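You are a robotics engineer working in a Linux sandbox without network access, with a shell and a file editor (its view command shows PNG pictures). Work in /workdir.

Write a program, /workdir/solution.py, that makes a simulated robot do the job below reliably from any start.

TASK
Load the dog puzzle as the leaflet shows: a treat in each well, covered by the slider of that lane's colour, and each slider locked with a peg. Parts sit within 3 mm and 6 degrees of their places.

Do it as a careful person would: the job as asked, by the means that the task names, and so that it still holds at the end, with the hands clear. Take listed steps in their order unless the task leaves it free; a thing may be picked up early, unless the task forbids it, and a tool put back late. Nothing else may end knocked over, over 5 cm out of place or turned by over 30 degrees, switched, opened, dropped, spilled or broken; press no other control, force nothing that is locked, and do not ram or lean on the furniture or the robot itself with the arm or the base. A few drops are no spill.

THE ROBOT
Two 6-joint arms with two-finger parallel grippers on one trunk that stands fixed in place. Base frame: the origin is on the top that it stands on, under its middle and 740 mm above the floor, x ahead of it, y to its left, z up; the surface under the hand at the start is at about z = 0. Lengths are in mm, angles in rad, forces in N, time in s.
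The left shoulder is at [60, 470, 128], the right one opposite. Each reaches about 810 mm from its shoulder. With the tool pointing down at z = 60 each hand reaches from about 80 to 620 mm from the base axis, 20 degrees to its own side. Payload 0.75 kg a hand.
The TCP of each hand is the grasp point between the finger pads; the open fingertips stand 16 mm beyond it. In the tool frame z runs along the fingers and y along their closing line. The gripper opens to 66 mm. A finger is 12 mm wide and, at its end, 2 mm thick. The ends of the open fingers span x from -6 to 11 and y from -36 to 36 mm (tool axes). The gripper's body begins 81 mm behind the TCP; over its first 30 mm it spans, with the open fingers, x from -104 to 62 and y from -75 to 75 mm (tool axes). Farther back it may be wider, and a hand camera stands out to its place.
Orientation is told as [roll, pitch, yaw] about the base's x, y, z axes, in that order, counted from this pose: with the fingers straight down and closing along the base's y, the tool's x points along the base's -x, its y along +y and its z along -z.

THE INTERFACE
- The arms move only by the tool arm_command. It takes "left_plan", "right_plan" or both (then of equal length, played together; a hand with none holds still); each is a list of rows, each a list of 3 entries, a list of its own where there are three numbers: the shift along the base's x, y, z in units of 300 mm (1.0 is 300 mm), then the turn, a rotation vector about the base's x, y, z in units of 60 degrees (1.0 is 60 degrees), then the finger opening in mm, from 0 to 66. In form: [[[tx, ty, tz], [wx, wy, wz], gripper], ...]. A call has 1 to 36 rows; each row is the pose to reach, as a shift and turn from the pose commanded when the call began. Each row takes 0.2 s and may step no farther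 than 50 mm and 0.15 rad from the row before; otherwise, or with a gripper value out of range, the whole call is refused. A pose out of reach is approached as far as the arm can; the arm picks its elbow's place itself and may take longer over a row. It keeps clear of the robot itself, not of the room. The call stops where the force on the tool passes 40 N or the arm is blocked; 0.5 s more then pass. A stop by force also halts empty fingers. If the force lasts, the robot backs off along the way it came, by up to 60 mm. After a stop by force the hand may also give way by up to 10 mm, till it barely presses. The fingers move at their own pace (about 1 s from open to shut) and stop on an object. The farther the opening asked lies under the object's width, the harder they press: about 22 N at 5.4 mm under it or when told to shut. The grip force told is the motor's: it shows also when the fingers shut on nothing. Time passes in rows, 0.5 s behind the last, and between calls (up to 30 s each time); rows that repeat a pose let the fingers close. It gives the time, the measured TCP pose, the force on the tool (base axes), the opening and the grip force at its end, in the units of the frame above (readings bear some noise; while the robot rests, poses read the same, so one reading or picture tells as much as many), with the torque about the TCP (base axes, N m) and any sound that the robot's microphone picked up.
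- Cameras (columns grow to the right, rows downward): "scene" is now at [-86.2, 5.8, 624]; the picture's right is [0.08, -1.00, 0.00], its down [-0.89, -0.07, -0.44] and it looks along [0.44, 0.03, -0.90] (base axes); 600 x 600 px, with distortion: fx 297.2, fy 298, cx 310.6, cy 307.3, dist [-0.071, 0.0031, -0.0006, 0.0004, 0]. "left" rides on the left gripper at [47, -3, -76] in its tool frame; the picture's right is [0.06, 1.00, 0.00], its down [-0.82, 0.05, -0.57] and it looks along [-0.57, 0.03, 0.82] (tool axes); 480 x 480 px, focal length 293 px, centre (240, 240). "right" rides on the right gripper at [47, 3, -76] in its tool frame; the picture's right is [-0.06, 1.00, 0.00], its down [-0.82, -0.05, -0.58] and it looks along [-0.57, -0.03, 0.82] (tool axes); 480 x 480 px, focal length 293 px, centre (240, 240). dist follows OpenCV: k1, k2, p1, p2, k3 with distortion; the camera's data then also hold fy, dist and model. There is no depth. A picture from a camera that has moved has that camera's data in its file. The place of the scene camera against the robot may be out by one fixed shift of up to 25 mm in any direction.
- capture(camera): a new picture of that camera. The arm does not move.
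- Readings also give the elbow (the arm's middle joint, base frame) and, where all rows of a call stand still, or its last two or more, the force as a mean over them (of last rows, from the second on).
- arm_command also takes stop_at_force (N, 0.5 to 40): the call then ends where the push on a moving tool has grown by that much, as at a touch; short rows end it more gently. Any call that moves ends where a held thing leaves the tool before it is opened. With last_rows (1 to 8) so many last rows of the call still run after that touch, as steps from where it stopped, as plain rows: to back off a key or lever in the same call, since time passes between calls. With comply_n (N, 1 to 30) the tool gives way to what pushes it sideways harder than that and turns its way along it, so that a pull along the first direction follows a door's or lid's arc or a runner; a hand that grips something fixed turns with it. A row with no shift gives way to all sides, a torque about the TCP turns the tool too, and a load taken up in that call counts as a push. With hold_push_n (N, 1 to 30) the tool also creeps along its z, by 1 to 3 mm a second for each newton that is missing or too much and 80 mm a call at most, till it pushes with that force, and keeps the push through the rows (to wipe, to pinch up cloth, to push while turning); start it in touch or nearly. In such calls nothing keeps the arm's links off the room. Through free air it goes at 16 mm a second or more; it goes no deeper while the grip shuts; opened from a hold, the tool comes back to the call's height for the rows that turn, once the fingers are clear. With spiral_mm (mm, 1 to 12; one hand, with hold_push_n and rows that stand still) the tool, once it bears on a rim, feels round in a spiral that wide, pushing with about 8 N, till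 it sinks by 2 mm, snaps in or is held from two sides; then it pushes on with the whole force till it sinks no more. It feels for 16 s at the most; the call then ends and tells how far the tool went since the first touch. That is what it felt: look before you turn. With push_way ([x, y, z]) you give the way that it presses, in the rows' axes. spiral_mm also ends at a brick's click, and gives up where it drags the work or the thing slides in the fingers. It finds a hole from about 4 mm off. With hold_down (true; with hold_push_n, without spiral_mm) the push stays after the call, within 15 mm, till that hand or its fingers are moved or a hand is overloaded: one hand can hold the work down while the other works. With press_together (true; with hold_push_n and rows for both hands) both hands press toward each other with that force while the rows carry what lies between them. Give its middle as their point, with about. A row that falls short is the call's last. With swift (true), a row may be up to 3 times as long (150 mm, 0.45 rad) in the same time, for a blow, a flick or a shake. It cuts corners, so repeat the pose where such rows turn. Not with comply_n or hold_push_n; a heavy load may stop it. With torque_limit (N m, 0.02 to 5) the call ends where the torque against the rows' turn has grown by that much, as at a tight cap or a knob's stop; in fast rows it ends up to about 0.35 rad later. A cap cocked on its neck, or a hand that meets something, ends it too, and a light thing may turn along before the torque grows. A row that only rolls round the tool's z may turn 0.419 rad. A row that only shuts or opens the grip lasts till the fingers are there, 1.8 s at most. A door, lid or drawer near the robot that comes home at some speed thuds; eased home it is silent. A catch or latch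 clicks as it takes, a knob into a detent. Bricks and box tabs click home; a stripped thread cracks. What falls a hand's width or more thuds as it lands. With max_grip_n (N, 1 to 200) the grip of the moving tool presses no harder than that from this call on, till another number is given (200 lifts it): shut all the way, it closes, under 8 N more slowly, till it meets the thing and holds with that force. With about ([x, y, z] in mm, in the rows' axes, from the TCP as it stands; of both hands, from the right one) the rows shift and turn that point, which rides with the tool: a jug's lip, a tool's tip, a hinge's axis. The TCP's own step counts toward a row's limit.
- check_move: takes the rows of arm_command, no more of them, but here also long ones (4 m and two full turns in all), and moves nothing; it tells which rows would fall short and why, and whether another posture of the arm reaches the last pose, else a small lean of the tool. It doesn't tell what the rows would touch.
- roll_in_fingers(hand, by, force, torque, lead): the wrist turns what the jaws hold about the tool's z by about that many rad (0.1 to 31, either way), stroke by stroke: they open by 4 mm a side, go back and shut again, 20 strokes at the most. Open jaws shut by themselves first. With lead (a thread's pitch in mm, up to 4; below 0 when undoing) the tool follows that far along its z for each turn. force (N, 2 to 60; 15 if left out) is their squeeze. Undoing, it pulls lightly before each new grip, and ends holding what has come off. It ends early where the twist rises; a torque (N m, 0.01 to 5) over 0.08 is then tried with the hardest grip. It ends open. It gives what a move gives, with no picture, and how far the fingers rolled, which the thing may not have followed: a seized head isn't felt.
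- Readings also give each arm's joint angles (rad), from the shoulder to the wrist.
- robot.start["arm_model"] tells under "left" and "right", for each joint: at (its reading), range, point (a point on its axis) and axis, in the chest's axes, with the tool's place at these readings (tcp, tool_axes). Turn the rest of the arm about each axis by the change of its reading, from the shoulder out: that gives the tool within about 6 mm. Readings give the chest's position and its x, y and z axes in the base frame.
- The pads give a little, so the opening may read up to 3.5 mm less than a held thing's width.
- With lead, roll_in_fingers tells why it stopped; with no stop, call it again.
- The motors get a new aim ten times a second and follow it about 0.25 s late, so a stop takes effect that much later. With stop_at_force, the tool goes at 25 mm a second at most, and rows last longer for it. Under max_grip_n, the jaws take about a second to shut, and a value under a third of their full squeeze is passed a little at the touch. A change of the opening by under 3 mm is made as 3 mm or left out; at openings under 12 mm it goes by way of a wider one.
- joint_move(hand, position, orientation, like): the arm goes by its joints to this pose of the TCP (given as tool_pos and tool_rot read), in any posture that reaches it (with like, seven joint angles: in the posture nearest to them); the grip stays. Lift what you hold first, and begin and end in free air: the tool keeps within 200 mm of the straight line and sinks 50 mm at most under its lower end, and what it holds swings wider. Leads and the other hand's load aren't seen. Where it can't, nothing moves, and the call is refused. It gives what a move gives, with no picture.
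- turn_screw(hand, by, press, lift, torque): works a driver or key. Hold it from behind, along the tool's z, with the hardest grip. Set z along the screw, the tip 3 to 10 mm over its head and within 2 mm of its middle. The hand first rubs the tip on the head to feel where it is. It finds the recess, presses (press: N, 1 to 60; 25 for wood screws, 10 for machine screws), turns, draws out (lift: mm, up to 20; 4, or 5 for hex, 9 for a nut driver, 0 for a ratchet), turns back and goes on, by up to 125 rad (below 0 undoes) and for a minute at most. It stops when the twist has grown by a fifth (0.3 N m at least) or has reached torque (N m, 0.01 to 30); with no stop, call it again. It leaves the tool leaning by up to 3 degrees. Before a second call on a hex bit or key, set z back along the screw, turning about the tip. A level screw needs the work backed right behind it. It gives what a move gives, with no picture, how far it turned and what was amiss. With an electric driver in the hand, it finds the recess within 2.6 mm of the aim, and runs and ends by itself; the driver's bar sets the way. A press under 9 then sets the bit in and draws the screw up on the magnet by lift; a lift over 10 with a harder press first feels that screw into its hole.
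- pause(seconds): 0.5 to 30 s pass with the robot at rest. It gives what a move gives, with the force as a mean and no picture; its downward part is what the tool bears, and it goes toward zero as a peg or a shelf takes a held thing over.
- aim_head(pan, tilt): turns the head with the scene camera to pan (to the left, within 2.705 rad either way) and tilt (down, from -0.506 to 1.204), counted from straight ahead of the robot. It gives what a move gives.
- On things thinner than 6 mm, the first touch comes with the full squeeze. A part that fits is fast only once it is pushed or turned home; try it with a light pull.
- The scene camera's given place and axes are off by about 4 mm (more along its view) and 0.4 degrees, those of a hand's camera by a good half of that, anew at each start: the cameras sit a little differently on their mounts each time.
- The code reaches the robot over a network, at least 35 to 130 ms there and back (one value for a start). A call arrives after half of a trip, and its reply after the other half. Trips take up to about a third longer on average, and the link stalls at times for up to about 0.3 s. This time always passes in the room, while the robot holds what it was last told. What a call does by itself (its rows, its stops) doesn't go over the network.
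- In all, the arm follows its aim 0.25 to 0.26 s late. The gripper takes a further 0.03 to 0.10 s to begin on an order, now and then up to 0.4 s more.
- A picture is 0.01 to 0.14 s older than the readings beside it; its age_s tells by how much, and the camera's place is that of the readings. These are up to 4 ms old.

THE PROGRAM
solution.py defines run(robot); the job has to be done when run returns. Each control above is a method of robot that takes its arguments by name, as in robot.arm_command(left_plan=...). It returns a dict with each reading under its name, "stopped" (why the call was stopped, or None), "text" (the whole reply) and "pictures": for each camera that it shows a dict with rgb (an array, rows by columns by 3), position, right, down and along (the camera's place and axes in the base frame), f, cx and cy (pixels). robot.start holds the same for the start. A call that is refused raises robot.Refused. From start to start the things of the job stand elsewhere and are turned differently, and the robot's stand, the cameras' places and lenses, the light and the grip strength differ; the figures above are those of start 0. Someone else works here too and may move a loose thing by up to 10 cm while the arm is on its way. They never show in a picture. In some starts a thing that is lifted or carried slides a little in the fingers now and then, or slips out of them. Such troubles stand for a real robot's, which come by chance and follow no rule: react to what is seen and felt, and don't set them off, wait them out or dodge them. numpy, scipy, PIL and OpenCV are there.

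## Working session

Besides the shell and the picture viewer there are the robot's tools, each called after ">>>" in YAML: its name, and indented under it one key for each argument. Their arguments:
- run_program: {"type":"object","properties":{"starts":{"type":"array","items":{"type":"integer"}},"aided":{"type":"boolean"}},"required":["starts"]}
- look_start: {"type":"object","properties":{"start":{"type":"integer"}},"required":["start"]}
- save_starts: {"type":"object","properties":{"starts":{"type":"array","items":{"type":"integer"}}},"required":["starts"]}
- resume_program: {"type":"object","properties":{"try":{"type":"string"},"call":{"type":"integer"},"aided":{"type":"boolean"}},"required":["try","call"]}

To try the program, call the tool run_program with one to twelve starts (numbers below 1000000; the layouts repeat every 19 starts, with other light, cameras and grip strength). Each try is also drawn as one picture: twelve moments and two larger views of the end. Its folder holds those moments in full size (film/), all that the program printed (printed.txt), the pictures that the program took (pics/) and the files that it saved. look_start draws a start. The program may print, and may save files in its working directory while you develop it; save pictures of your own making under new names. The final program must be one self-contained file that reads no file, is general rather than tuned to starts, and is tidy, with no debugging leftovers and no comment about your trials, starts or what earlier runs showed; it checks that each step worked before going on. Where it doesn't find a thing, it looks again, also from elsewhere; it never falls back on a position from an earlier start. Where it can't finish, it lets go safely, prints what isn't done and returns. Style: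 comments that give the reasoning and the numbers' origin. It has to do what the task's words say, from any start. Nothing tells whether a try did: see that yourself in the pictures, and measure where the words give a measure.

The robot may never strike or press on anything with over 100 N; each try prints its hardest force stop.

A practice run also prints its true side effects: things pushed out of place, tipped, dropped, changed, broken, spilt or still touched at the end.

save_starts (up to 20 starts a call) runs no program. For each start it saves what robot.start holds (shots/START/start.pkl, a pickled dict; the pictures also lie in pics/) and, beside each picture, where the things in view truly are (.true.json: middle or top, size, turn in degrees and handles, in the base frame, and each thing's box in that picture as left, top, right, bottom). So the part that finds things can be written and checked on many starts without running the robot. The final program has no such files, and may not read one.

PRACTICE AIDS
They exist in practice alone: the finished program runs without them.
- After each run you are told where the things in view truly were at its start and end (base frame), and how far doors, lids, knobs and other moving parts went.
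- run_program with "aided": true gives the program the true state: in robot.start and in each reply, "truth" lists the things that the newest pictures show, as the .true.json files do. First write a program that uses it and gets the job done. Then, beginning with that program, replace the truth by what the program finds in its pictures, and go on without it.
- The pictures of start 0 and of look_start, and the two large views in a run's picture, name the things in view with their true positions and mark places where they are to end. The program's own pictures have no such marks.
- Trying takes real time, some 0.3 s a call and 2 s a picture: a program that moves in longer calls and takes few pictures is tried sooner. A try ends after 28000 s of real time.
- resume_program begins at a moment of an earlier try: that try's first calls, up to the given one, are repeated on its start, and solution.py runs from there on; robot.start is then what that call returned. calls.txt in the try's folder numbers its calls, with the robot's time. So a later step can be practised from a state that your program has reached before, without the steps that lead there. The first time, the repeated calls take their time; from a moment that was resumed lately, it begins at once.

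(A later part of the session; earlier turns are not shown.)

```bash
cd /workdir; mkdir -p src; cat > src/a_geometry.py <<'EOF'
"""Load the dog puzzle as its leaflet shows: treats, then sliders, then pegs.

The parts fit with about 1 mm of play, while the arms' readings are off by
millimetres and degrees.  So everything is measured with the hand cameras, by
fitting the outline of a known shape to the picture.  The board doubles as the
calibration target for the joints' zero errors.

Lengths are in mm, angles in rad.  A pose is a 4 x 4 matrix, in the base frame
unless its name or comment says otherwise.
"""
import itertools

import cv2
import numpy as np
from scipy.optimize import least_squares
from scipy.spatial.transform import Rotation

# --------------------------------------------------------------------------
# The things, as measured in close pictures
# --------------------------------------------------------------------------
# Board frame: origin under its middle, x across the lanes from red to blue,
# y along the lanes from the paw prints to the wells.
BOARD_X, BOARD_Y = 125.0, 80.0              # half sizes
LANES = {"red": -78.0, "yellow": 0.0, "blue": 78.0}
FLOOR_Z, RAIL_Z, LIP_Z = 34.3, 41.5, 48.0   # lane floor, rails between lanes, lips
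LANE_HALF, LIP_GAP = 29.1, 20.9             # half widths of a lane and between its lips
FRONT_Y, LIP_Y, BACK_Y = -72.0, 10.1, 66.1  # lane's near end, start of the lips, far end
WELL_Y, WELL_R, WELL_Z = 37.1, 16.8, 12.0   # WELL_Z is its bottom
HOLE_Y, HOLE_R, HOLE_Z = 0.1, 7.05, 8.0
# A paw print is five ellipses: x, y, half axes.
PAW = [(0, -52.2, 11.0, 9.0), (6.26, -31.2, 4.8, 6.5), (-6.26, -31.2, 4.8, 6.5),
       (16.37, -40.4, 4.4, 5.6), (-16.37, -40.4, 4.4, 5.6)]

# Each part's frame has its origin in the middle of its underside.
TREAT_SIZE, DISH_Z = 17.0, 4.0              # a cube; it rests this high in the dish
DISC_R, DISC_H, KNOB_R, SLIDER_H = 28.0, 6.5, 9.0, 33.0
SHAFT_R, BALL_R, BALL_X, BALL_Z = 6.0, 8.0, 6.0, 64.0    # the peg: a shaft under two balls
BLOCK_X, BLOCK_Y, BLOCK_H = 95.0, 25.0, 22.0             # the pegs' stand: half sizes, height
BLOCK_SLOTS, BLOCK_PEG_Z = (-65.0, 0.0, 65.0), 5.0

FINGERTIP = 16.0                            # beyond the TCP
TOOL_DOWN = np.diag([-1.0, 1.0, -1.0])      # the tool's axes at zero roll, pitch and yaw
UP = np.array([0.0, 0.0, 1.0])
deg = np.radians


# --------------------------------------------------------------------------
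# Poses
# --------------------------------------------------------------------------
def rot_y(a):
    c, s = np.cos(a), np.sin(a)
    return np.array([[c, 0, s], [0, 1, 0], [-s, 0, c]])


def rot_z(a):
    c, s = np.cos(a), np.sin(a)
    return np.array([[c, -s, 0], [s, c, 0], [0, 0, 1]])


def rot(vector):
    return Rotation.from_rotvec(vector).as_matrix()


def rot_vector(matrix):
    return Rotation.from_matrix(matrix).as_rotvec()


def frame(place=(0, 0, 0), axes=np.eye(3)):
    pose = np.eye(4)
    pose[:3, :3], pose[:3, 3] = axes, place
    return pose


def upright(x, y, z, yaw=0.0):
    return frame((x, y, z), rot_z(yaw))


def inverse(pose):
    return frame(-pose[:3, :3].T @ pose[:3, 3], pose[:3, :3].T)


def at(pose, points):
    """Points given in the pose's frame, in the frame that the pose is given in."""
    return np.asarray(points, float) @ pose[:3, :3].T + pose[:3, 3]


def raised(pose, height):
    return frame((0, 0, height)) @ pose


def yaw_of(pose):
    return np.arctan2(pose[1, 0], pose[0, 0])


def tilt_of(pose):
    return np.arccos(np.clip(pose[2, 2], -1, 1))


def gap(pose, other):
    """Level distance between the origins of two poses."""
    return np.linalg.norm((pose - other)[:2, 3])


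def wrap(angle, period=2 * np.pi):
    return (angle + period / 2) % period - period / 2


def unit(vectors):
    return vectors / np.maximum(np.linalg.norm(vectors, axis=-1, keepdims=True), 1e-12)


def between(first, second, share):
    turn = rot_vector(second[:3, :3] @ first[:3, :3].T)
    return frame(first[:3, 3] + share * (second - first)[:3, 3], rot(share * turn) @ first[:3, :3])


def steps_between(first, second, length, angle):
    """How many steps of at most this length and angle lead from one pose to the other."""
    turn = np.linalg.norm(rot_vector(second[:3, :3] @ first[:3, :3].T))
    shift = np.linalg.norm((second - first)[:3, 3])
    return max(1, int(np.ceil(max(shift / length, turn / angle))))


EOF
cat > src/b_vision.py <<'EOF'
# --------------------------------------------------------------------------
# Pictures
# --------------------------------------------------------------------------
# Colours are compared as logarithms, so that shadows and exposure drop out.
# These weights on log (R, G, B) fall when a line leaves the named surface.
CONTRAST = {name: np.array(weights, float) for name, weights in {
    "red": (0.8, -0.5, -0.3), "yellow": (0.4, 0.4, -0.8), "blue": (-0.6, -0.1, 0.7),
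    "wood": (1.6, -1.2, -0.4), "dark": (-0.33, -0.33, -0.33), "light": (0.4, 0.4, 0.4),
    "bone": (0.0, 0.0, 0.9), "liver": (0.7, -1.0, -0.15), "finger": (-0.1, -0.8, -0.1)}.items()}
TABLE_CHROMA = np.array([-0.17, -0.22])     # log R/G and log B/G of the green top


def sample(image, pixels):
    """Bilinear values of an image at an (n, m, 2) array of pixels."""
    pixels = pixels.astype(np.float32)
    return cv2.remap(image, pixels[..., 0], pixels[..., 1], cv2.INTER_LINEAR,
                     borderMode=cv2.BORDER_REPLICATE)


def hull_of(pixels):
    return cv2.convexHull(np.clip(pixels, -5000, 5000).astype(np.float32), returnPoints=False)[:, 0]


def camera_pose(picture):
    axes = np.column_stack([picture["right"], picture["down"], picture["along"]])
    return frame(picture["position"], Rotation.from_matrix(axes).as_matrix())


class View:
    """A picture with the pose of its camera and a mask of what blocks the sight."""

    def __init__(self, picture, pose):
        self.rgb = cv2.GaussianBlur(np.asarray(picture["rgb"], np.float32), (0, 0), 0.7)
        self.log = np.log(self.rgb + 10)    # the 10 keeps the grain of black pixels small
        self.pose = pose
        self.focal = np.array([picture["f"], picture.get("fy", picture["f"])])
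        self.centre = np.array([picture["cx"], picture["cy"]]) - 0.5
        self.dist = np.asarray(picture.get("dist", np.zeros(5)), float)
        self.blocked = np.zeros(self.rgb.shape[:2], np.uint8)

    def project(self, points):
        local = (np.asarray(points, float) - self.pose[:3, 3]) @ self.pose[:3, :3]
        xy = np.clip(local[..., :2] / np.maximum(local[..., 2:], 1.0), -2, 2)
        x, y = xy[..., 0], xy[..., 1]
        k1, k2, p1, p2, k3 = self.dist
        rr = x * x + y * y
        radial = 1 + rr * (k1 + rr * (k2 + rr * k3))
        bent = np.stack([x * radial + 2 * p1 * x * y + p2 * (rr + 2 * x * x),
                         y * radial + p1 * (rr + 2 * y * y) + 2 * p2 * x * y], -1)
        return bent * self.focal + self.centre

    def covered(self, bodies, pose, margin):
        """Mask of the pixels that these convex bodies cover, and a margin round them."""
        mask = np.zeros_like(self.blocked)
        for body in bodies:
            pixels = self.project(at(pose, body))
            cv2.fillConvexPoly(mask, np.rint(pixels[hull_of(pixels)]).astype(np.int32), 1)
        return cv2.dilate(mask, np.ones((2 * margin + 1,) * 2, np.uint8))

    def shows(self, pixels, mask=None):
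        mask = self.blocked if mask is None else mask | self.blocked
        size = np.array(mask.shape[::-1])
        index = np.clip(np.rint(pixels).astype(int), 0, size - 1)
        inside = np.all((pixels > 3) & (pixels < size - 4), axis=-1)
        return inside & (mask[index[..., 1], index[..., 0]] == 0)


# --------------------------------------------------------------------------
# Shapes.  outline(view, pose) gives points on the visible edges (base frame),
# the edges' outward normals in the picture and the contrast to be expected.
# --------------------------------------------------------------------------
def ring(radius, z):
    angles = np.arange(48) * 2 * np.pi / 48
    return np.column_stack([radius * np.cos(angles), radius * np.sin(angles), np.full(48, z)])


def ball(middle, radius):
    return np.vstack([ring(radius * np.cos(a), radius * np.sin(a))
                      for a in np.linspace(-1.5, 1.5, 17)]) + middle


def rod(radius, low, high, bevel):
    return np.vstack([ring(radius - bevel, low), ring(radius, low + bevel),
                      ring(radius, high - bevel), ring(radius - bevel, high)])


class Solid:
    """A part of one colour, made of convex bodies (clouds of surface points)."""

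    def __init__(self, colour, bodies):
        self.colour, self.bodies = colour, bodies

    def outline(self, view, pose):
        clouds = [at(pose, body) for body in self.bodies]
        images = [view.project(cloud) for cloud in clouds]
        hulls = [hull_of(image) for image in images]
        points, normals = [], []
        for k, (cloud, image, hull) in enumerate(zip(clouds, images, hulls)):
            loop = np.r_[hull, hull[0]]
            sides = np.diff(image[loop], axis=0)
            way = np.r_[0, np.cumsum(np.linalg.norm(sides, axis=1))]
            marks = np.linspace(0, way[-1], int(np.clip(way[-1] / 3, 16, 140)), endpoint=False)
            side = np.searchsorted(way, marks, side="right") - 1
            here = np.column_stack([np.interp(marks, way, cloud[loop, i]) for i in range(3)])
            pixels = view.project(here)
            normal = unit(sides[side][:, ::-1] * [1, -1])
            normal *= np.sign(np.sum(normal * (pixels - image.mean(0)), axis=1))[:, None]
            free = np.ones(len(here), bool)
            for j in set(range(len(hulls))) - {k}:
                polygon = images[j][hulls[j]].astype(np.float32)
                free &= [cv2.pointPolygonTest(polygon, tuple(p), True) < -1.5 for p in pixels]
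            points.append(here[free])
            normals.append(normal[free])
        points = np.vstack(points)
        return points, np.vstack(normals), np.tile(CONTRAST[self.colour], (len(points), 1))


class Edges:
    """A shape given by sample points on its sharp edges."""

    def __init__(self):
        self.rows = []

    def line(self, start, end, outward, contrast, count, drop=0.0):
        """Where the face under the edge is in sight, its foot, `drop` lower, is the edge seen."""
        start, end = np.array(start, float), np.array(end, float)
        for share in np.linspace(0.12, 0.88, count):
            self.rows.append(np.r_[start + share * (end - start), unit(end - start), outward,
                                   CONTRAST[contrast], drop])

    def ellipse(self, x, y, z, a, b, contrast, count):
        for angle in np.arange(count) * 2 * np.pi / count:
            c, s = np.cos(angle), np.sin(angle)
            self.rows.append(np.r_[x + a * c, y + b * s, z, unit(np.array([-a * s, b * c, 0])),
                                   c, s, 0, CONTRAST[contrast], 0])

    def in_sight(self, points, eye):
        return np.ones(len(points), bool)

    def outline(self, view, pose):
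        points, tangents, outward, contrast, drop = np.split(np.array(self.rows), [3, 6, 9, 12], axis=1)
        eye = at(inverse(pose), view.pose[:3, 3])
        facing = np.sum((eye - points) * outward, axis=1, keepdims=True) > 0
        points = points - facing * drop * UP
        pixels = view.project(at(pose, points))
        along = view.project(at(pose, points + 0.1 * tangents)) - pixels
        away = view.project(at(pose, points + 0.1 * outward)) - pixels
        normals = unit(along[:, ::-1] * [1, -1])
        normals *= np.sign(np.sum(normals * away, axis=1))[:, None]
        seen = self.in_sight(points, eye)
        return at(pose, points[seen]), normals[seen], contrast[seen]


class Board(Edges):
    def __init__(self):
        super().__init__()
        lip = LIP_Z - RAIL_Z
        for colour, x in LANES.items():
            for dx, y, a, b in PAW:
                self.ellipse(x + dx, y, FLOOR_Z, a, b, colour, 8 if dx else 14)
            self.ellipse(x, HOLE_Y, FLOOR_Z, HOLE_R, HOLE_R, "dark", 16)
            self.ellipse(x, WELL_Y, FLOOR_Z, WELL_R, WELL_R, "dark", 20)
            self.line((x - LANE_HALF, FRONT_Y, RAIL_Z), (x + LANE_HALF, FRONT_Y, RAIL_Z), (0, 1, 0), "light", 7)
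            for s in (-1, 1):
                rail, edge = x + s * LANE_HALF, x + s * LIP_GAP
                end = x + s * 39 if s * x <= 0 else s * BOARD_X     # to the lip's middle or the board's end
                self.line((rail, FRONT_Y, RAIL_Z), (rail, LIP_Y - 6, RAIL_Z), (-s, 0, 0), "light", 9)
                self.line((edge, LIP_Y, LIP_Z), (edge, BACK_Y, LIP_Z), (-s, 0, 0), "dark", 7, lip)
                self.line((edge, LIP_Y, LIP_Z), (end, LIP_Y, LIP_Z), (0, -1, 0), "dark", 5, lip)
                self.line((edge, BACK_Y, LIP_Z), (end, BACK_Y, LIP_Z), (0, 1, 0), "dark", 5)
        for y, z in ((BOARD_Y, LIP_Z), (-BOARD_Y, RAIL_Z)):
            self.line((-BOARD_X - 30, y, z), (BOARD_X + 30, y, z), (0, np.sign(y), 0), "wood", 26, z)
        for s in (-1, 1):
            x = s * BOARD_X
            self.line((x, -BOARD_Y, RAIL_Z), (x, LIP_Y, RAIL_Z), (s, 0, 0), "wood", 10, RAIL_Z)
            self.line((x, LIP_Y, LIP_Z), (x, BOARD_Y, LIP_Z), (s, 0, 0), "wood", 8, LIP_Z)

    @staticmethod
    def height(points):
        """Height of the board's top over these places (board frame); 0 beside it."""
        x, y = points[..., 0], points[..., 1]
        across = np.min([np.abs(x - lane) for lane in LANES.values()], axis=0)
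        top = np.where((across > LANE_HALF) | (y < FRONT_Y), RAIL_Z, FLOOR_Z)
        top = np.where((y > BACK_Y) | ((y > LIP_Y) & (across > LIP_GAP)), LIP_Z, top)
        return np.where((np.abs(x) < BOARD_X) & (np.abs(y) < BOARD_Y), top, 0.0)

    def in_sight(self, points, eye):
        rays = (eye - points) / np.maximum(eye[2] - points[:, 2:], 1.0)
        on_the_way = points + np.array([2.0, 6.5, 10.0, 13.0])[:, None, None] * rays
        return np.all(on_the_way[..., 2] > self.height(on_the_way) - 0.5, axis=0)


def finger_corners(side, opening):
    """Corners of one finger's outline as its camera sees it, in the tool frame:
    the tip's far and near corner, and points up the far and the near edge."""
    y = opening / 2
    return np.array([(-1.3, y, FINGERTIP), (9.0, y, FINGERTIP),
                     (-18.1, y + 4.6, -30.0), (14.2, y + 11.5, -10.0)]) * [1, side, 1]


class Fingers(Edges):
    def __init__(self, opening):
        super().__init__()
        self.bodies = []
        for side in (-1, 1):
            far, near, up_far, up_near = finger_corners(side, opening)
            self.line(far, up_far, (0, -side, 0), "finger", 20)
            self.line(far, near, (0, -side, 0), "finger", 8)
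            self.line(near, up_near, (0.3, 0, 1), "finger", 20)
            # Above its pointed end the finger widens into a carriage that fills that side.
            top, elbow = far + 1.7 * (up_far - far), near + 1.9 * (up_near - near)
            wide = [0, side * 80.0, 0]
            self.bodies += [np.array([far, near, elbow, top]), np.array([elbow, top, top + wide, elbow + wide])]


BOARD = Board()
CORNER = 2.0                                # rounding of the treat's edges
TREAT = Solid("liver", [np.vstack([
    ball(np.array(signs) * (TREAT_SIZE / 2 - CORNER) + UP * TREAT_SIZE / 2, CORNER)[::5]
    for signs in itertools.product((-1, 1), repeat=3)])])
SLIDERS = {colour: Solid(colour, [rod(DISC_R, 0, DISC_H, 1.0), rod(KNOB_R - 1, DISC_H, SLIDER_H - 3, 0),
                                  rod(KNOB_R, SLIDER_H - 6, SLIDER_H, 1.0)]) for colour in LANES}
PEG = Solid("bone", [ball((-BALL_X, 0, BALL_Z), BALL_R), ball((BALL_X, 0, BALL_Z), BALL_R),
                     rod(SHAFT_R, 0, BALL_Z, 0.8)])


# --------------------------------------------------------------------------
# Fitting a shape to a picture
# --------------------------------------------------------------------------
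EDGE_STEP, EDGE_FULL = 0.1, 0.35            # falls of log colour: the least that counts, and a clear one
EDGE_SIGMA = 0.8                            # px; wider than the scatter, as neighbours err alike


def best_shift(view, pixels, normals, contrast, reach):
    """The shift in the picture, up to `reach` px, that lays the outline on most edges."""
    pick = np.unique(np.linspace(0, len(pixels) - 1, 240).astype(int))
    pixels, normals, contrast = pixels[pick], normals[pick], contrast[pick]
    steps = np.arange(-(reach // 2), reach // 2 + 1) * 2.0
    shifts = np.array(list(itertools.product(steps, steps)))
    moved = pixels + shifts[:, None]
    fall = sample(view.log, moved - 2.5 * normals) - sample(view.log, moved + 2.5 * normals)
    score = np.clip(np.sum(fall * contrast, axis=2), -EDGE_FULL / 2, EDGE_FULL).sum(axis=1)
    return shifts[np.argmax(score)]


def find_edges(view, pixels, normals, contrast, reach):
    """For each outline point: how far along its normal the edge lies, and whether there is one."""
    offsets = np.arange(-reach - 3, reach + 3.1, 0.5)
    line = pixels[:, None] + normals[:, None] * offsets[:, None]
    level = np.sum(sample(view.log, line) * contrast[:, None], axis=2)
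    fall = (level[:, :-6] - level[:, 6:])[:, 3:-3]
    nearness = np.exp(-0.5 * (offsets[6:-6] / reach) ** 2)
    index = np.argmax(fall * nearness, axis=1)
    rows = np.arange(len(pixels))
    found = fall[rows, index] > EDGE_STEP
    # The logarithm draws an edge toward its darker side, so its exact place is
    # taken from the plain colours: the middle of their change across it.
    colours = sample(view.rgb, line)[rows[:, None], index[:, None] + np.arange(13)]
    change = np.diff(colours, axis=1)
    slope = np.maximum(np.sum(change * (colours[:, -2] - colours[:, 1])[:, None], axis=2), 0)
    weight = np.maximum(slope - 0.4 * slope.max(axis=1, keepdims=True), 0) + 1e-9
    fine = weight @ (np.arange(12) * 0.5 - 2.75) / weight.sum(axis=1)
    return offsets[index + 6] + fine, found


def fit(view, shape, guess, sigma, search=0, axes=np.eye(3), mask=None, pivot=(0, 0, 0)):
    """The pose near `guess` at which the shape's outline lies on the picture's edges.

    sigma tells how far the guess may be off: three shifts along and three turns
    about `axes`, the turns about `pivot` (shape's frame).  search is how many px
    the outline may be off.  Gives the pose and the share of the visible outline
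    that found its edge, which is 0 where too little is in sight.
    """
    middle, sigma = at(guess, pivot), np.array(sigma, float)

    def moved(twist):
        turn = rot(axes @ twist[3:])
        return frame(middle + axes @ twist[:3] - turn @ middle, turn) @ guess

    twist, share = np.zeros(6), 0.0
    for reach in (6, 5, 4, 3, 2, 2):
        pose = moved(twist)
        points, normals, contrast = shape.outline(view, pose)
        pixels = view.project(points)
        seen = view.shows(pixels, mask)
        if seen.sum() < 12:
            return guess, 0.0
        points, normals, contrast, pixels = points[seen], normals[seen], contrast[seen], pixels[seen]
        shift = best_shift(view, pixels, normals, contrast, search) if search else np.zeros(2)
        search = 0
        offsets, found = find_edges(view, pixels + shift, normals, contrast, reach)
        offsets += normals @ shift
        local = at(inverse(pose), points)
        slopes = np.column_stack([
            np.sum((view.project(at(moved(twist + step), local)) - pixels) * normals, axis=1) / 1e-3
            for step in np.diag(sigma) * 1e-3])
        step, left = np.zeros(6), offsets - normals @ shift
        for _ in range(5):                  # least squares that lets outliers go (Cauchy weights)
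            weight = found / (1 + (left / (reach / 3)) ** 2) / EDGE_SIGMA ** 2
            step = np.linalg.solve((slopes.T * weight) @ slopes + np.eye(6),
                                   (slopes.T * weight) @ offsets - twist / sigma)
            left = offsets - slopes @ step
        twist = twist + step * sigma
        share = np.mean(found & (np.abs(left) < 1.0))
    return moved(twist), share


EOF
cat > vdev.py <<'EOF'
import glob,pickle,json
exec(''.join(open(f).read() for f in sorted(glob.glob('/workdir/src/*.py'))))
np.set_printoptions(suppress=True,precision=2,linewidth=170)
def tool_read(r,h): return frame(r[h+'_tool_pos'],Rotation.from_euler('xyz',r[h+'_tool_rot']).as_matrix()@TOOL_DOWN)
def overlay(view,items,scale=2,mask=None,flip=True,crop=None):
    im=cv2.resize(view.rgb.clip(0,255).astype(np.uint8),None,fx=scale,fy=scale,interpolation=cv2.INTER_CUBIC)
    m=view.blocked if mask is None else view.blocked|mask
    cs,_=cv2.findContours(cv2.resize(m,None,fx=scale,fy=scale,interpolation=cv2.INTER_NEAREST),cv2.RETR_LIST,cv2.CHAIN_APPROX_SIMPLE); cv2.drawContours(im,cs,-1,(255,0,255),1)
    for shape,T in items:
        X,n,c=shape.outline(view,T); u=view.project(X); ok=view.shows(u)
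        if not ok.any(): continue
        o,f=find_edges(view,u[ok],n[ok],c[ok],2)
        for p,g in zip(u[ok],f&(abs(o)<1)): cv2.circle(im,tuple(((p+.5)*scale-.5).round().astype(int).tolist()),1,(0,255,255) if g else (255,0,0),-1)
    if crop is not None:
        c,r=crop; x,y=np.clip(c,r,im.shape[0]/scale-r).astype(int); im=im[(y-r)*scale:(y+r)*scale,(x-r)*scale:(x+r)*scale]
    return np.ascontiguousarray(im[::-1,::-1] if flip else im)
def show(ims,cols,f='/workdir/v/m.png',size=None):
    if size: ims=[cv2.resize(i,(size,size),interpolation=cv2.INTER_AREA) for i in ims]
    ims=list(ims)+[np.zeros_like(ims[0])]*(-len(ims)%cols)
    cv2.imwrite(f,np.vstack([np.hstack(ims[i:i+cols]) for i in range(0,len(ims),cols)])[...,::-1])
EOF
cat > t1.py <<'EOF'
from vdev import *
log=pickle.load(open('runs/004_start13/log.pkl','rb')); caps=[l for l in log if l[0]=='cap' and l[1]!='scene']
ims=[]
def mk(l):
    h=l[1];p=l[2]['pictures'][h]; v=View(p,camera_pose(p)); tool=tool_read(l[3],h)
    v.tool=tool; v.o=l[3][h+'_grip_width']; return v
for i in (0,21,23):
    v=mk(caps[i]); T,s=fit(v,Fingers(v.o),v.tool,[3,3,3,1e-4,1e-4,1e-4],14,v.tool[:3,:3]); print('fingers',(inverse(v.tool)@T)[:3,3],s)
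    if i==21: v.blocked=v.covered(Fingers(v.o).bodies,T,3); ims.append(overlay(v,[(Fingers(v.o),T)],1))
# sliders / pegs / treats: shape parameters
for i,shape,g,sg in [(24,SLIDERS['yellow'],upright(348,-53,0),[8,8,4,.05,.05,1e-3]),(25,SLIDERS['yellow'],upright(348,-53,0),[8,8,4,.05,.05,1e-3]),(16,PEG,upright(396,327,5,deg(-4)),[8,8,4,.05,.05,.1]),(17,PEG,upright(396,327,5,deg(-4)),[8,8,4,.05,.05,.1]),(18,PEG,upright(396,327,5,deg(-4)),[8,8,4,.05,.05,.1]),(20,TREAT,upright(274,354,4,deg(-70)),[8,8,4,.05,.05,.1]),(19,TREAT,upright(274,354,4,deg(-70)),[8,8,4,.05,.05,.1])]:
    v=mk(caps[i]); v.blocked=v.covered(Fingers(v.o).bodies,v.tool,6)
    m=v.covered([rod(9,0,17,0)],g,0)&~v.covered([rod(7,18,60,0)],g,0) if shape is PEG and 0 else None
    T,s=fit(v,shape,g,sg,40); print(i,T[:3,3],np.degrees(rot_vector(T[:3,:3])),round(s,2))
    ims.append(overlay(v,[(shape,T)],4 if shape is not TREAT else 8,crop=(v.project(at(T,[0,0,40 if shape is PEG else 10])),60 if shape is not TREAT else 30)))
show(ims,4)
EOF
time python3 t1.py
```

```text
fingers [-1.59 -0.92  0.95] 0.9479166666666666
fingers [-1.44 -1.12  0.73] 0.9583333333333334
fingers [-2.11 -0.19 -0.57] 1.0
24 [346.91 -53.7    1.57] [ 0.33  3.05 -0.  ] 0.97
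25 [348.26 -58.48  -1.81] [-0.01  0.39 -0.  ] 0.94
16 [405.69 335.43   3.38] [ 2.77 -4.74 -5.68] 0.94
17 [397.53 330.09   2.99] [-1.63  0.12 -5.84] 0.93
18 [398.98 329.7   11.26] [ 3.4   0.91 -4.24] 0.45
20 [280.28 360.93  -1.83] [  4.18   2.21 -72.34] 1.0
19 [280.83 365.46  -0.85] [  4.24   0.63 -71.96] 1.0
real	0m0.760s
user	0m0.807s
sys	0m0.145s
```

View /workdir/v/m.png

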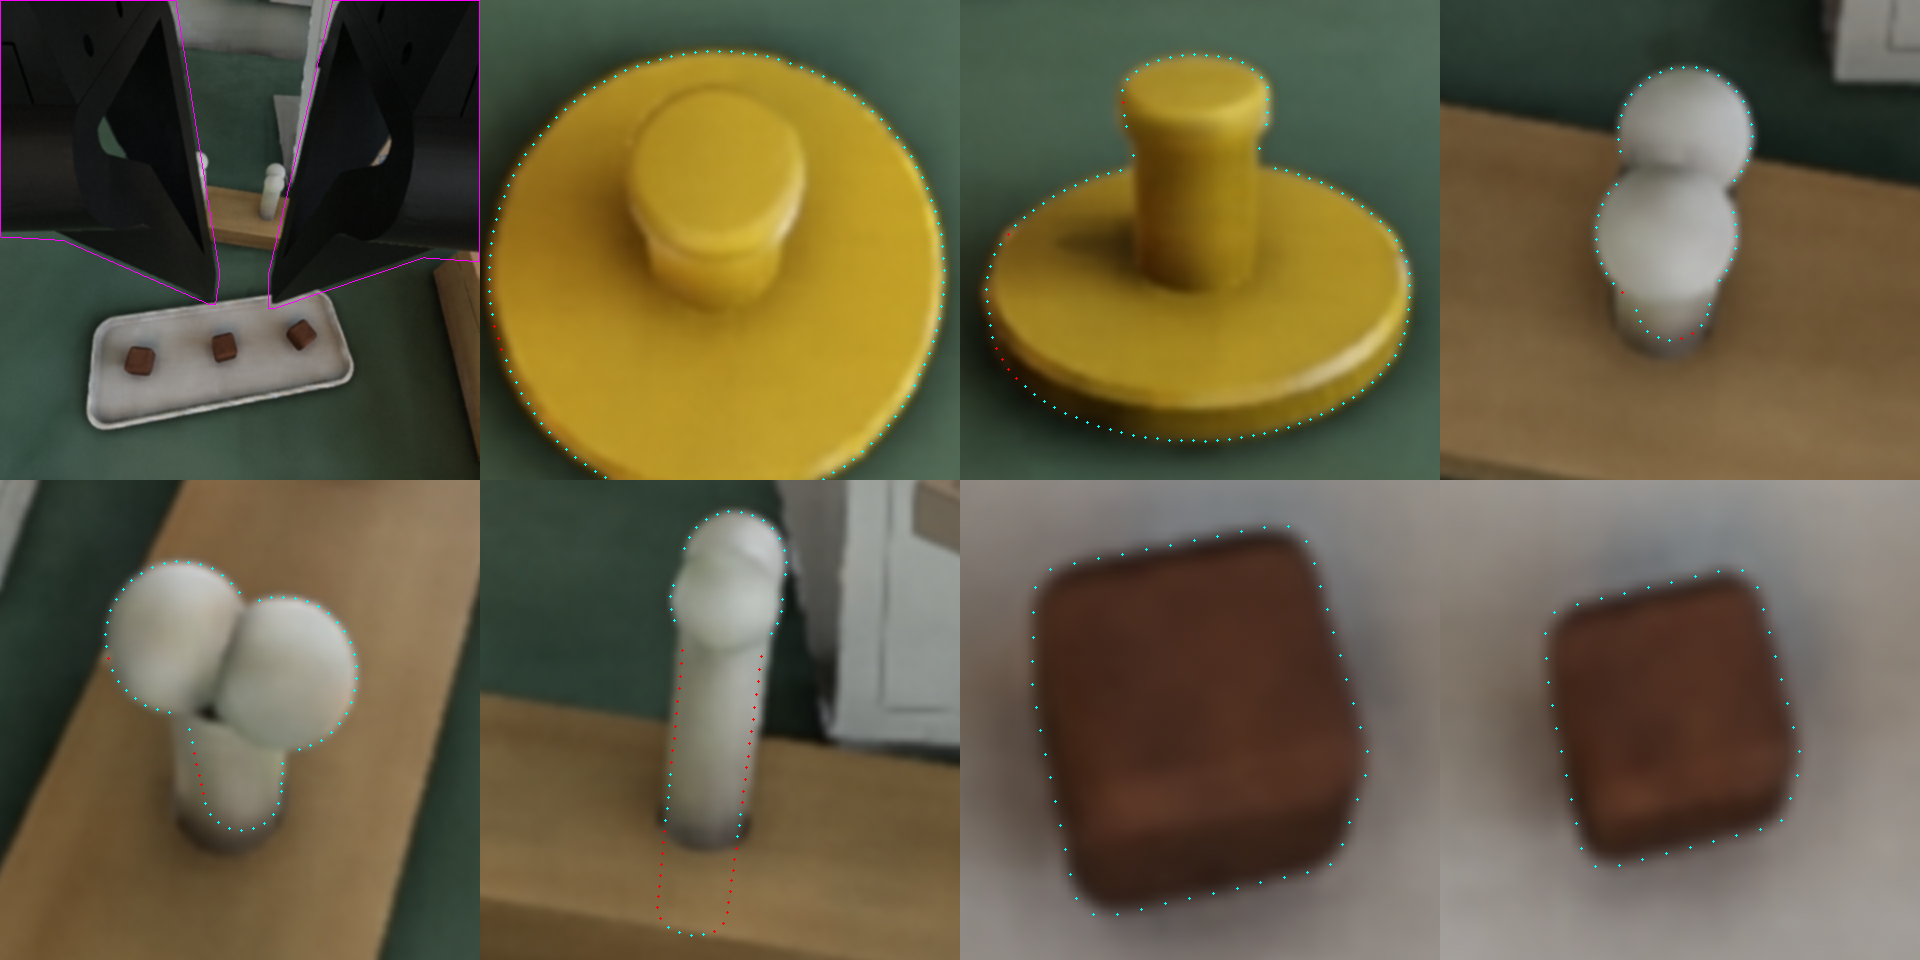

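```bash
cd /workdir; cat > src/c_find.py <<'EOF'
# --------------------------------------------------------------------------
# Finding things from afar: the picture is laid flat on a level plane, where
# sizes are in mm, and searched with templates of the things' colours.
# --------------------------------------------------------------------------
CELL = 3.0
MAP_X, MAP_Y = np.meshgrid(np.arange(-90, 700, CELL), np.arange(-660, 661, CELL), indexing="ij")


def ramp(values, low, high):
    return np.clip((values - low) / (high - low), 0, 1)


def flat_map(view, z):
    """How much each cell of the plane at height z looks like each material (0 to 1)."""
    pixels = view.project(np.dstack([MAP_X, MAP_Y, np.full_like(MAP_X, z)]))
    red, green, blue = cv2.split(sample(view.log, pixels))
    seen = view.shows(pixels)
    u, v = red - green, blue - green
    table = seen & (u < -0.03) & (v < -0.03) & (green > 3.8)
    level = 4.7
    if table.sum() > 500:                   # the top's known green takes out the camera's colour cast
        u = u - np.median(u[table]) + TABLE_CHROMA[0]
        v = v - np.median(v[table]) + TABLE_CHROMA[1]
        level = np.median(green[table])
    # Typical (u, v): wood (0.28, -0.4), treat (0.43, -0.4), red (1.2, -0.15),
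    # yellow (0.27, -1.4), blue (-0.6, 0.6), white (0.03, -0.1).
    looks = {"red": ramp(u, 0.6, 0.9), "yellow": ramp(-v, 0.7, 1.0) * ramp(u, -0.15, 0) * ramp(-u, -0.7, -0.5),
             "blue": ramp(v - u, 0.35, 0.7), "warm": ramp(u, 0.08, 0.2),
             "white": ramp(blue - level, -0.15, 0.2) * ramp(-np.hypot(u - 0.02, v + 0.1), -0.22, -0.12)}
    looks["wood"] = looks["warm"] * ramp(-v, 0.18, 0.28) * (1 - looks["red"]) * (1 - looks["yellow"])
    looks["liver"] = ramp(u, 0.15, 0.32) * ramp(-u, -0.85, -0.65) * ramp(level - green, -0.1, 0.25) * (1 - looks["yellow"])
    return {name: (look * seen).astype(np.float32) for name, look in looks.items()}


def template(size, yaw, region):
    """A filter that averages over region(x, y), for a thing turned by yaw."""
    steps = np.arange(-int(size / CELL), int(size / CELL) + 1) * CELL
    x, y = np.meshgrid(steps, steps, indexing="ij")
    c, s = np.cos(yaw), np.sin(yaw)
    inside = region(c * x + s * y, c * y - s * x).astype(np.float32)
    return inside / inside.sum()


def oblong(half_x, half_y, rim=12.0):
    """Regions for template(): a rectangle, and a rim round it."""
    def beyond(x, y):
        return np.maximum(np.abs(x) - half_x, np.abs(y) - half_y)
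    return (lambda x, y: beyond(x, y) < 0), (lambda x, y: np.abs(beyond(x, y) - 4 - rim / 2) < rim / 2)


def circle(radius, inner, outer):
    return (lambda x, y: np.hypot(x, y) < radius), (lambda x, y: (np.hypot(x, y) > inner) & (np.hypot(x, y) < outer))


def match(look, size, yaw, regions):
    """Mean of a look over the first region less its mean over the second, at every cell."""
    weights = template(size, yaw, regions[0]) - template(size, yaw, regions[1])
    return cv2.filter2D(look, -1, weights, borderType=cv2.BORDER_CONSTANT)


def peaks(scores, yaws, z, least, spacing):
    """Poses at the local maxima of a stack of score maps (one for each yaw), best first."""
    best, found = np.max(scores, axis=0), []
    while best.max() > least and len(found) < 8:
        cell = np.unravel_index(np.argmax(best), best.shape)
        x, y = MAP_X[cell], MAP_Y[cell]
        found.append(upright(x, y, z, yaws[np.argmax([score[cell] for score in scores])]))
        best = np.where(np.hypot(MAP_X - x, MAP_Y - y) < spacing, 0, best)
    return found


def spot_board(view):
    """The board: a wooden oblong whose paw prints tell which way round it lies."""
    looks = flat_map(view, FLOOR_Z)
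    body = np.maximum(looks["warm"], looks["blue"])
    yaws, scores = deg(np.arange(0, 360, 6)), []
    for yaw in yaws:
        score = match(body, 185, yaw, oblong(BOARD_X, BOARD_Y))
        for colour, lane in LANES.items():
            paw = template(185, yaw, lambda x, y: np.hypot(x - lane, y + 43) < 20)
            score += 0.5 * cv2.filter2D(looks[colour], -1, paw, borderType=cv2.BORDER_CONSTANT)
        scores.append(score)
    for guess in peaks(scores, yaws, 0.0, 0.7, 100)[:2]:
        pose, share = fit(view, BOARD, guess, (10, 10, 15, 0.01, 0.01, 0.06), search=4)
        if share > 0.4:
            return [pose]
    return []


def spot_sliders(view, colour):
    """A disc of that colour; a paw print has under a third of its area."""
    score = match(flat_map(view, DISC_H)[colour], 50, 0, circle(DISC_R - 3, DISC_R + 7, DISC_R + 17))
    return peaks([score], [0.0], 0.0, 0.5, 60)


def spot_treats(view):
    """Small brown spots that stand free."""
    looks = flat_map(view, DISH_Z + TREAT_SIZE / 2)
    spot, around = circle(8, 19, 27)
    score = (cv2.filter2D(looks["liver"], -1, template(30, 0, spot))
             - 2 * cv2.filter2D(looks["warm"], -1, template(30, 0, around)))
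    return peaks([score], [0.0], DISH_Z, 0.35, 25)


def spot_block(view):
    """The pegs' stand: a narrow wooden oblong; the pegs show as white on it."""
    wood = flat_map(view, 0.7 * BLOCK_H)["wood"]
    yaws = deg(np.arange(0, 180, 4))
    scores = [match(wood, 125, yaw, oblong(BLOCK_X, BLOCK_Y + 3)) for yaw in yaws]
    return peaks(scores, yaws, 0.0, 0.45, 80)


EOF
cat > t2.py <<'EOF'
from vdev import *
import sys,time,os
E=[]
for i in sorted(map(int,os.listdir('shots'))):
    d=pickle.load(open(f'shots/{i}/start.pkl','rb')); p=d['pictures']['scene']; v=View(p,camera_pose(p))
    T=json.load(open(f'shots/{i}/pics/000_scene.true.json'))['things']; get=lambda n:[t for t in T if t['name'].startswith(n)]
    t0=time.time(); b=spot_board(v); tb=get('dog')[0]
    if not b: print(i,'NO BOARD'); continue
    b=b[0]; e=b[:3,3]-np.r_[tb['centre'][:2],0]; v.pose=frame(-e)@v.pose
    s=f"{i} board err {e.round(0)} {np.degrees(wrap(yaw_of(b)-deg(tb['yaw']))):.1f}"
    def cmp(n,F):
        out=[]
        for f in F:
            ds=[np.linalg.norm(f[:2,3]-t['centre'][:2]) for t in get(n)]
            out.append('%.0f'%min(ds) if min(ds)<20 else 'X(%.0f,%.0f)'%tuple(f[:2,3]))
        return ' '+n[:3]+':'+','.join(out)+(' MISS' if sum(o[0]!='X' for o in out)<len(get(n)) else '')
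    for c in LANES: s+=cmp(c,spot_sliders(v,c))
    s+=cmp('liver',spot_treats(v)); bl=spot_block(v); s+=cmp('peg b',bl)
    if bl: s+=' %.0f'%np.degrees(wrap(yaw_of(bl[0])-deg(get('peg b')[0]['yaw']),np.pi))
    print(s,'%.1fs'%(time.time()-t0))
EOF
python3 t2.py
```

```text
0 board err [ -2. -10.  10.] -0.3 red:4 yel:3 blu:5 liv:1,1,2,X(573,-225) peg:3,X(576,-600),X(129,12),X(342,-45),X(180,-63),X(267,-84),X(288,24),X(498,-180) 0 1.4s
1 board err [-12.  16.  18.] 0.2 red:5 yel:2 blu:0 liv:3,1,X(660,36),X(612,-213) MISS peg:3,X(126,-12),X(345,-33),X(282,33),X(192,36),X(192,-78) 0 1.4s
2 board err [-2. 16. 16.] 0.4 red:1 yel:2 blu:4 liv:5,4,3 peg:5,X(315,6),X(363,210),X(267,84),X(393,57),X(285,162) 1 1.4s
3 board err [10. -9. 10.] -0.3 red:4 yel:2 blu:1 liv:2,1,3,X(621,321),X(621,84) peg:4,X(648,-495),X(189,-3),X(381,102),X(216,81),X(291,126),X(279,-15) 0 1.4s
4 board err [-6.  3. 15.] -0.4 red:0 yel:1 blu:1 liv:1,5,2,X(570,-144),X(543,-141) peg:3,X(171,33),X(333,177),X(321,90),X(258,36),X(243,171),X(564,-54) -1 1.4s
5 board err [ 5. 11.  6.] -0.5 red:5 yel:4 blu:1 liv:X(561,-117),5,2 MISS peg:5,X(162,96),X(327,-39),X(609,-516),X(318,51),X(255,102),X(495,-78),X(177,3) 1 1.4s
6 board err [-16.   7.  14.] 0.6 red:3 yel:2 blu:2 liv:2,2,X(699,105),2 peg:7,X(609,-528),X(150,75),X(162,-129),X(213,-63),X(210,18),X(90,3) 0 1.4s
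7 board err [ 9. 15. 23.] 0.5 red:2 yel:1 blu:3 liv:1,2,2,X(645,-111),X(609,-111) peg:3,X(198,42),X(648,-495),X(423,66),X(366,9),X(273,-3),X(342,114) 0 1.4s
8 board err [-11.   6.  13.] -0.1 red:1 yel:2 blu:1 liv:3,4,X(675,-201) MISS peg:3,X(273,165),X(237,-39),X(651,-495),X(195,108),X(324,90),X(309,9),X(618,-129) -1 1.4s
9 board err [19. -7. 19.] 0.2 red:1 yel:3 blu:3 liv:1,1,1,X(639,-111) peg:5,X(132,78),X(327,-18),X(648,-498),X(297,57),X(222,99),X(165,-3),X(363,267) -2 1.5s
10 board err [ 8. 12. 13.] -0.0 red:0 yel:2 blu:1 liv:2,1,1,X(573,-201) peg:4,X(177,-33),X(648,-543),X(390,24),X(306,60),X(345,-45),X(255,-72),X(501,-162) -2 1.4s
11 board err [12. -2.  9.] -0.0 red:3 yel:0 blu:4 liv:3,3,4,X(630,-105),X(597,-105) peg:8,X(651,-495),X(438,72),X(216,105),X(369,30),X(276,39),X(369,138) 2 1.5s
12 board err [ 6. -7.  1.] 0.3 red:5 yel:1 blu:3 liv:1,2,0,X(657,-186) peg:4,X(192,-27),X(654,-609),X(408,-84),X(267,6),X(357,-15),X(246,-105) 1 1.4s
13 board err [ -3. -12.  19.] -0.2 red:2 yel:2 blu:1 liv:2,X(624,-105) MISS peg:3,X(135,105),X(354,90),X(294,153),X(207,159),X(201,45),X(543,-72) -2 1.4s
14 board err [13. -9. 16.] -0.0 red:4 yel:1 blu:4 liv:2,1,1,X(630,-81) peg:4,X(177,84),X(390,24),X(339,102),X(252,120),X(591,285),X(231,6),X(552,-45) -1 1.5s
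15 board err [-11.  -9.  10.] -0.4 red:4 yel:1 blu:3 liv:2,1,3,X(552,255),X(618,-126) peg:2,X(627,-540),X(318,57),X(174,-93),X(225,51),X(261,-84),X(318,-27),X(540,-96) -2 1.4s
16 board err [ -8. -15.   4.] -0.3 red:4 yel:0 blu:3 liv:4,5,1,X(615,123),X(654,186) peg:7,X(177,51),X(372,-48),X(651,-498),X(210,-27),X(285,-72),X(336,27),X(537,18) 1 1.4s
17 board err [ 6.  7. 10.] -0.3 red:3 yel:4 blu:1 liv:2,1,2,X(612,-129),X(564,24) peg:3,X(123,39),X(342,21),X(618,-537),X(183,-24),X(270,-36),X(279,75),X(531,-99) 1 1.4s
18 board err [-6.  9. 18.] 0.3 red:0 yel:3 blu:2 liv:3,1,3,X(642,-186) peg:4,X(135,45),X(357,24),X(648,-492),X(204,90),X(294,90),X(204,-21),X(561,-9) 1 1.5s
```

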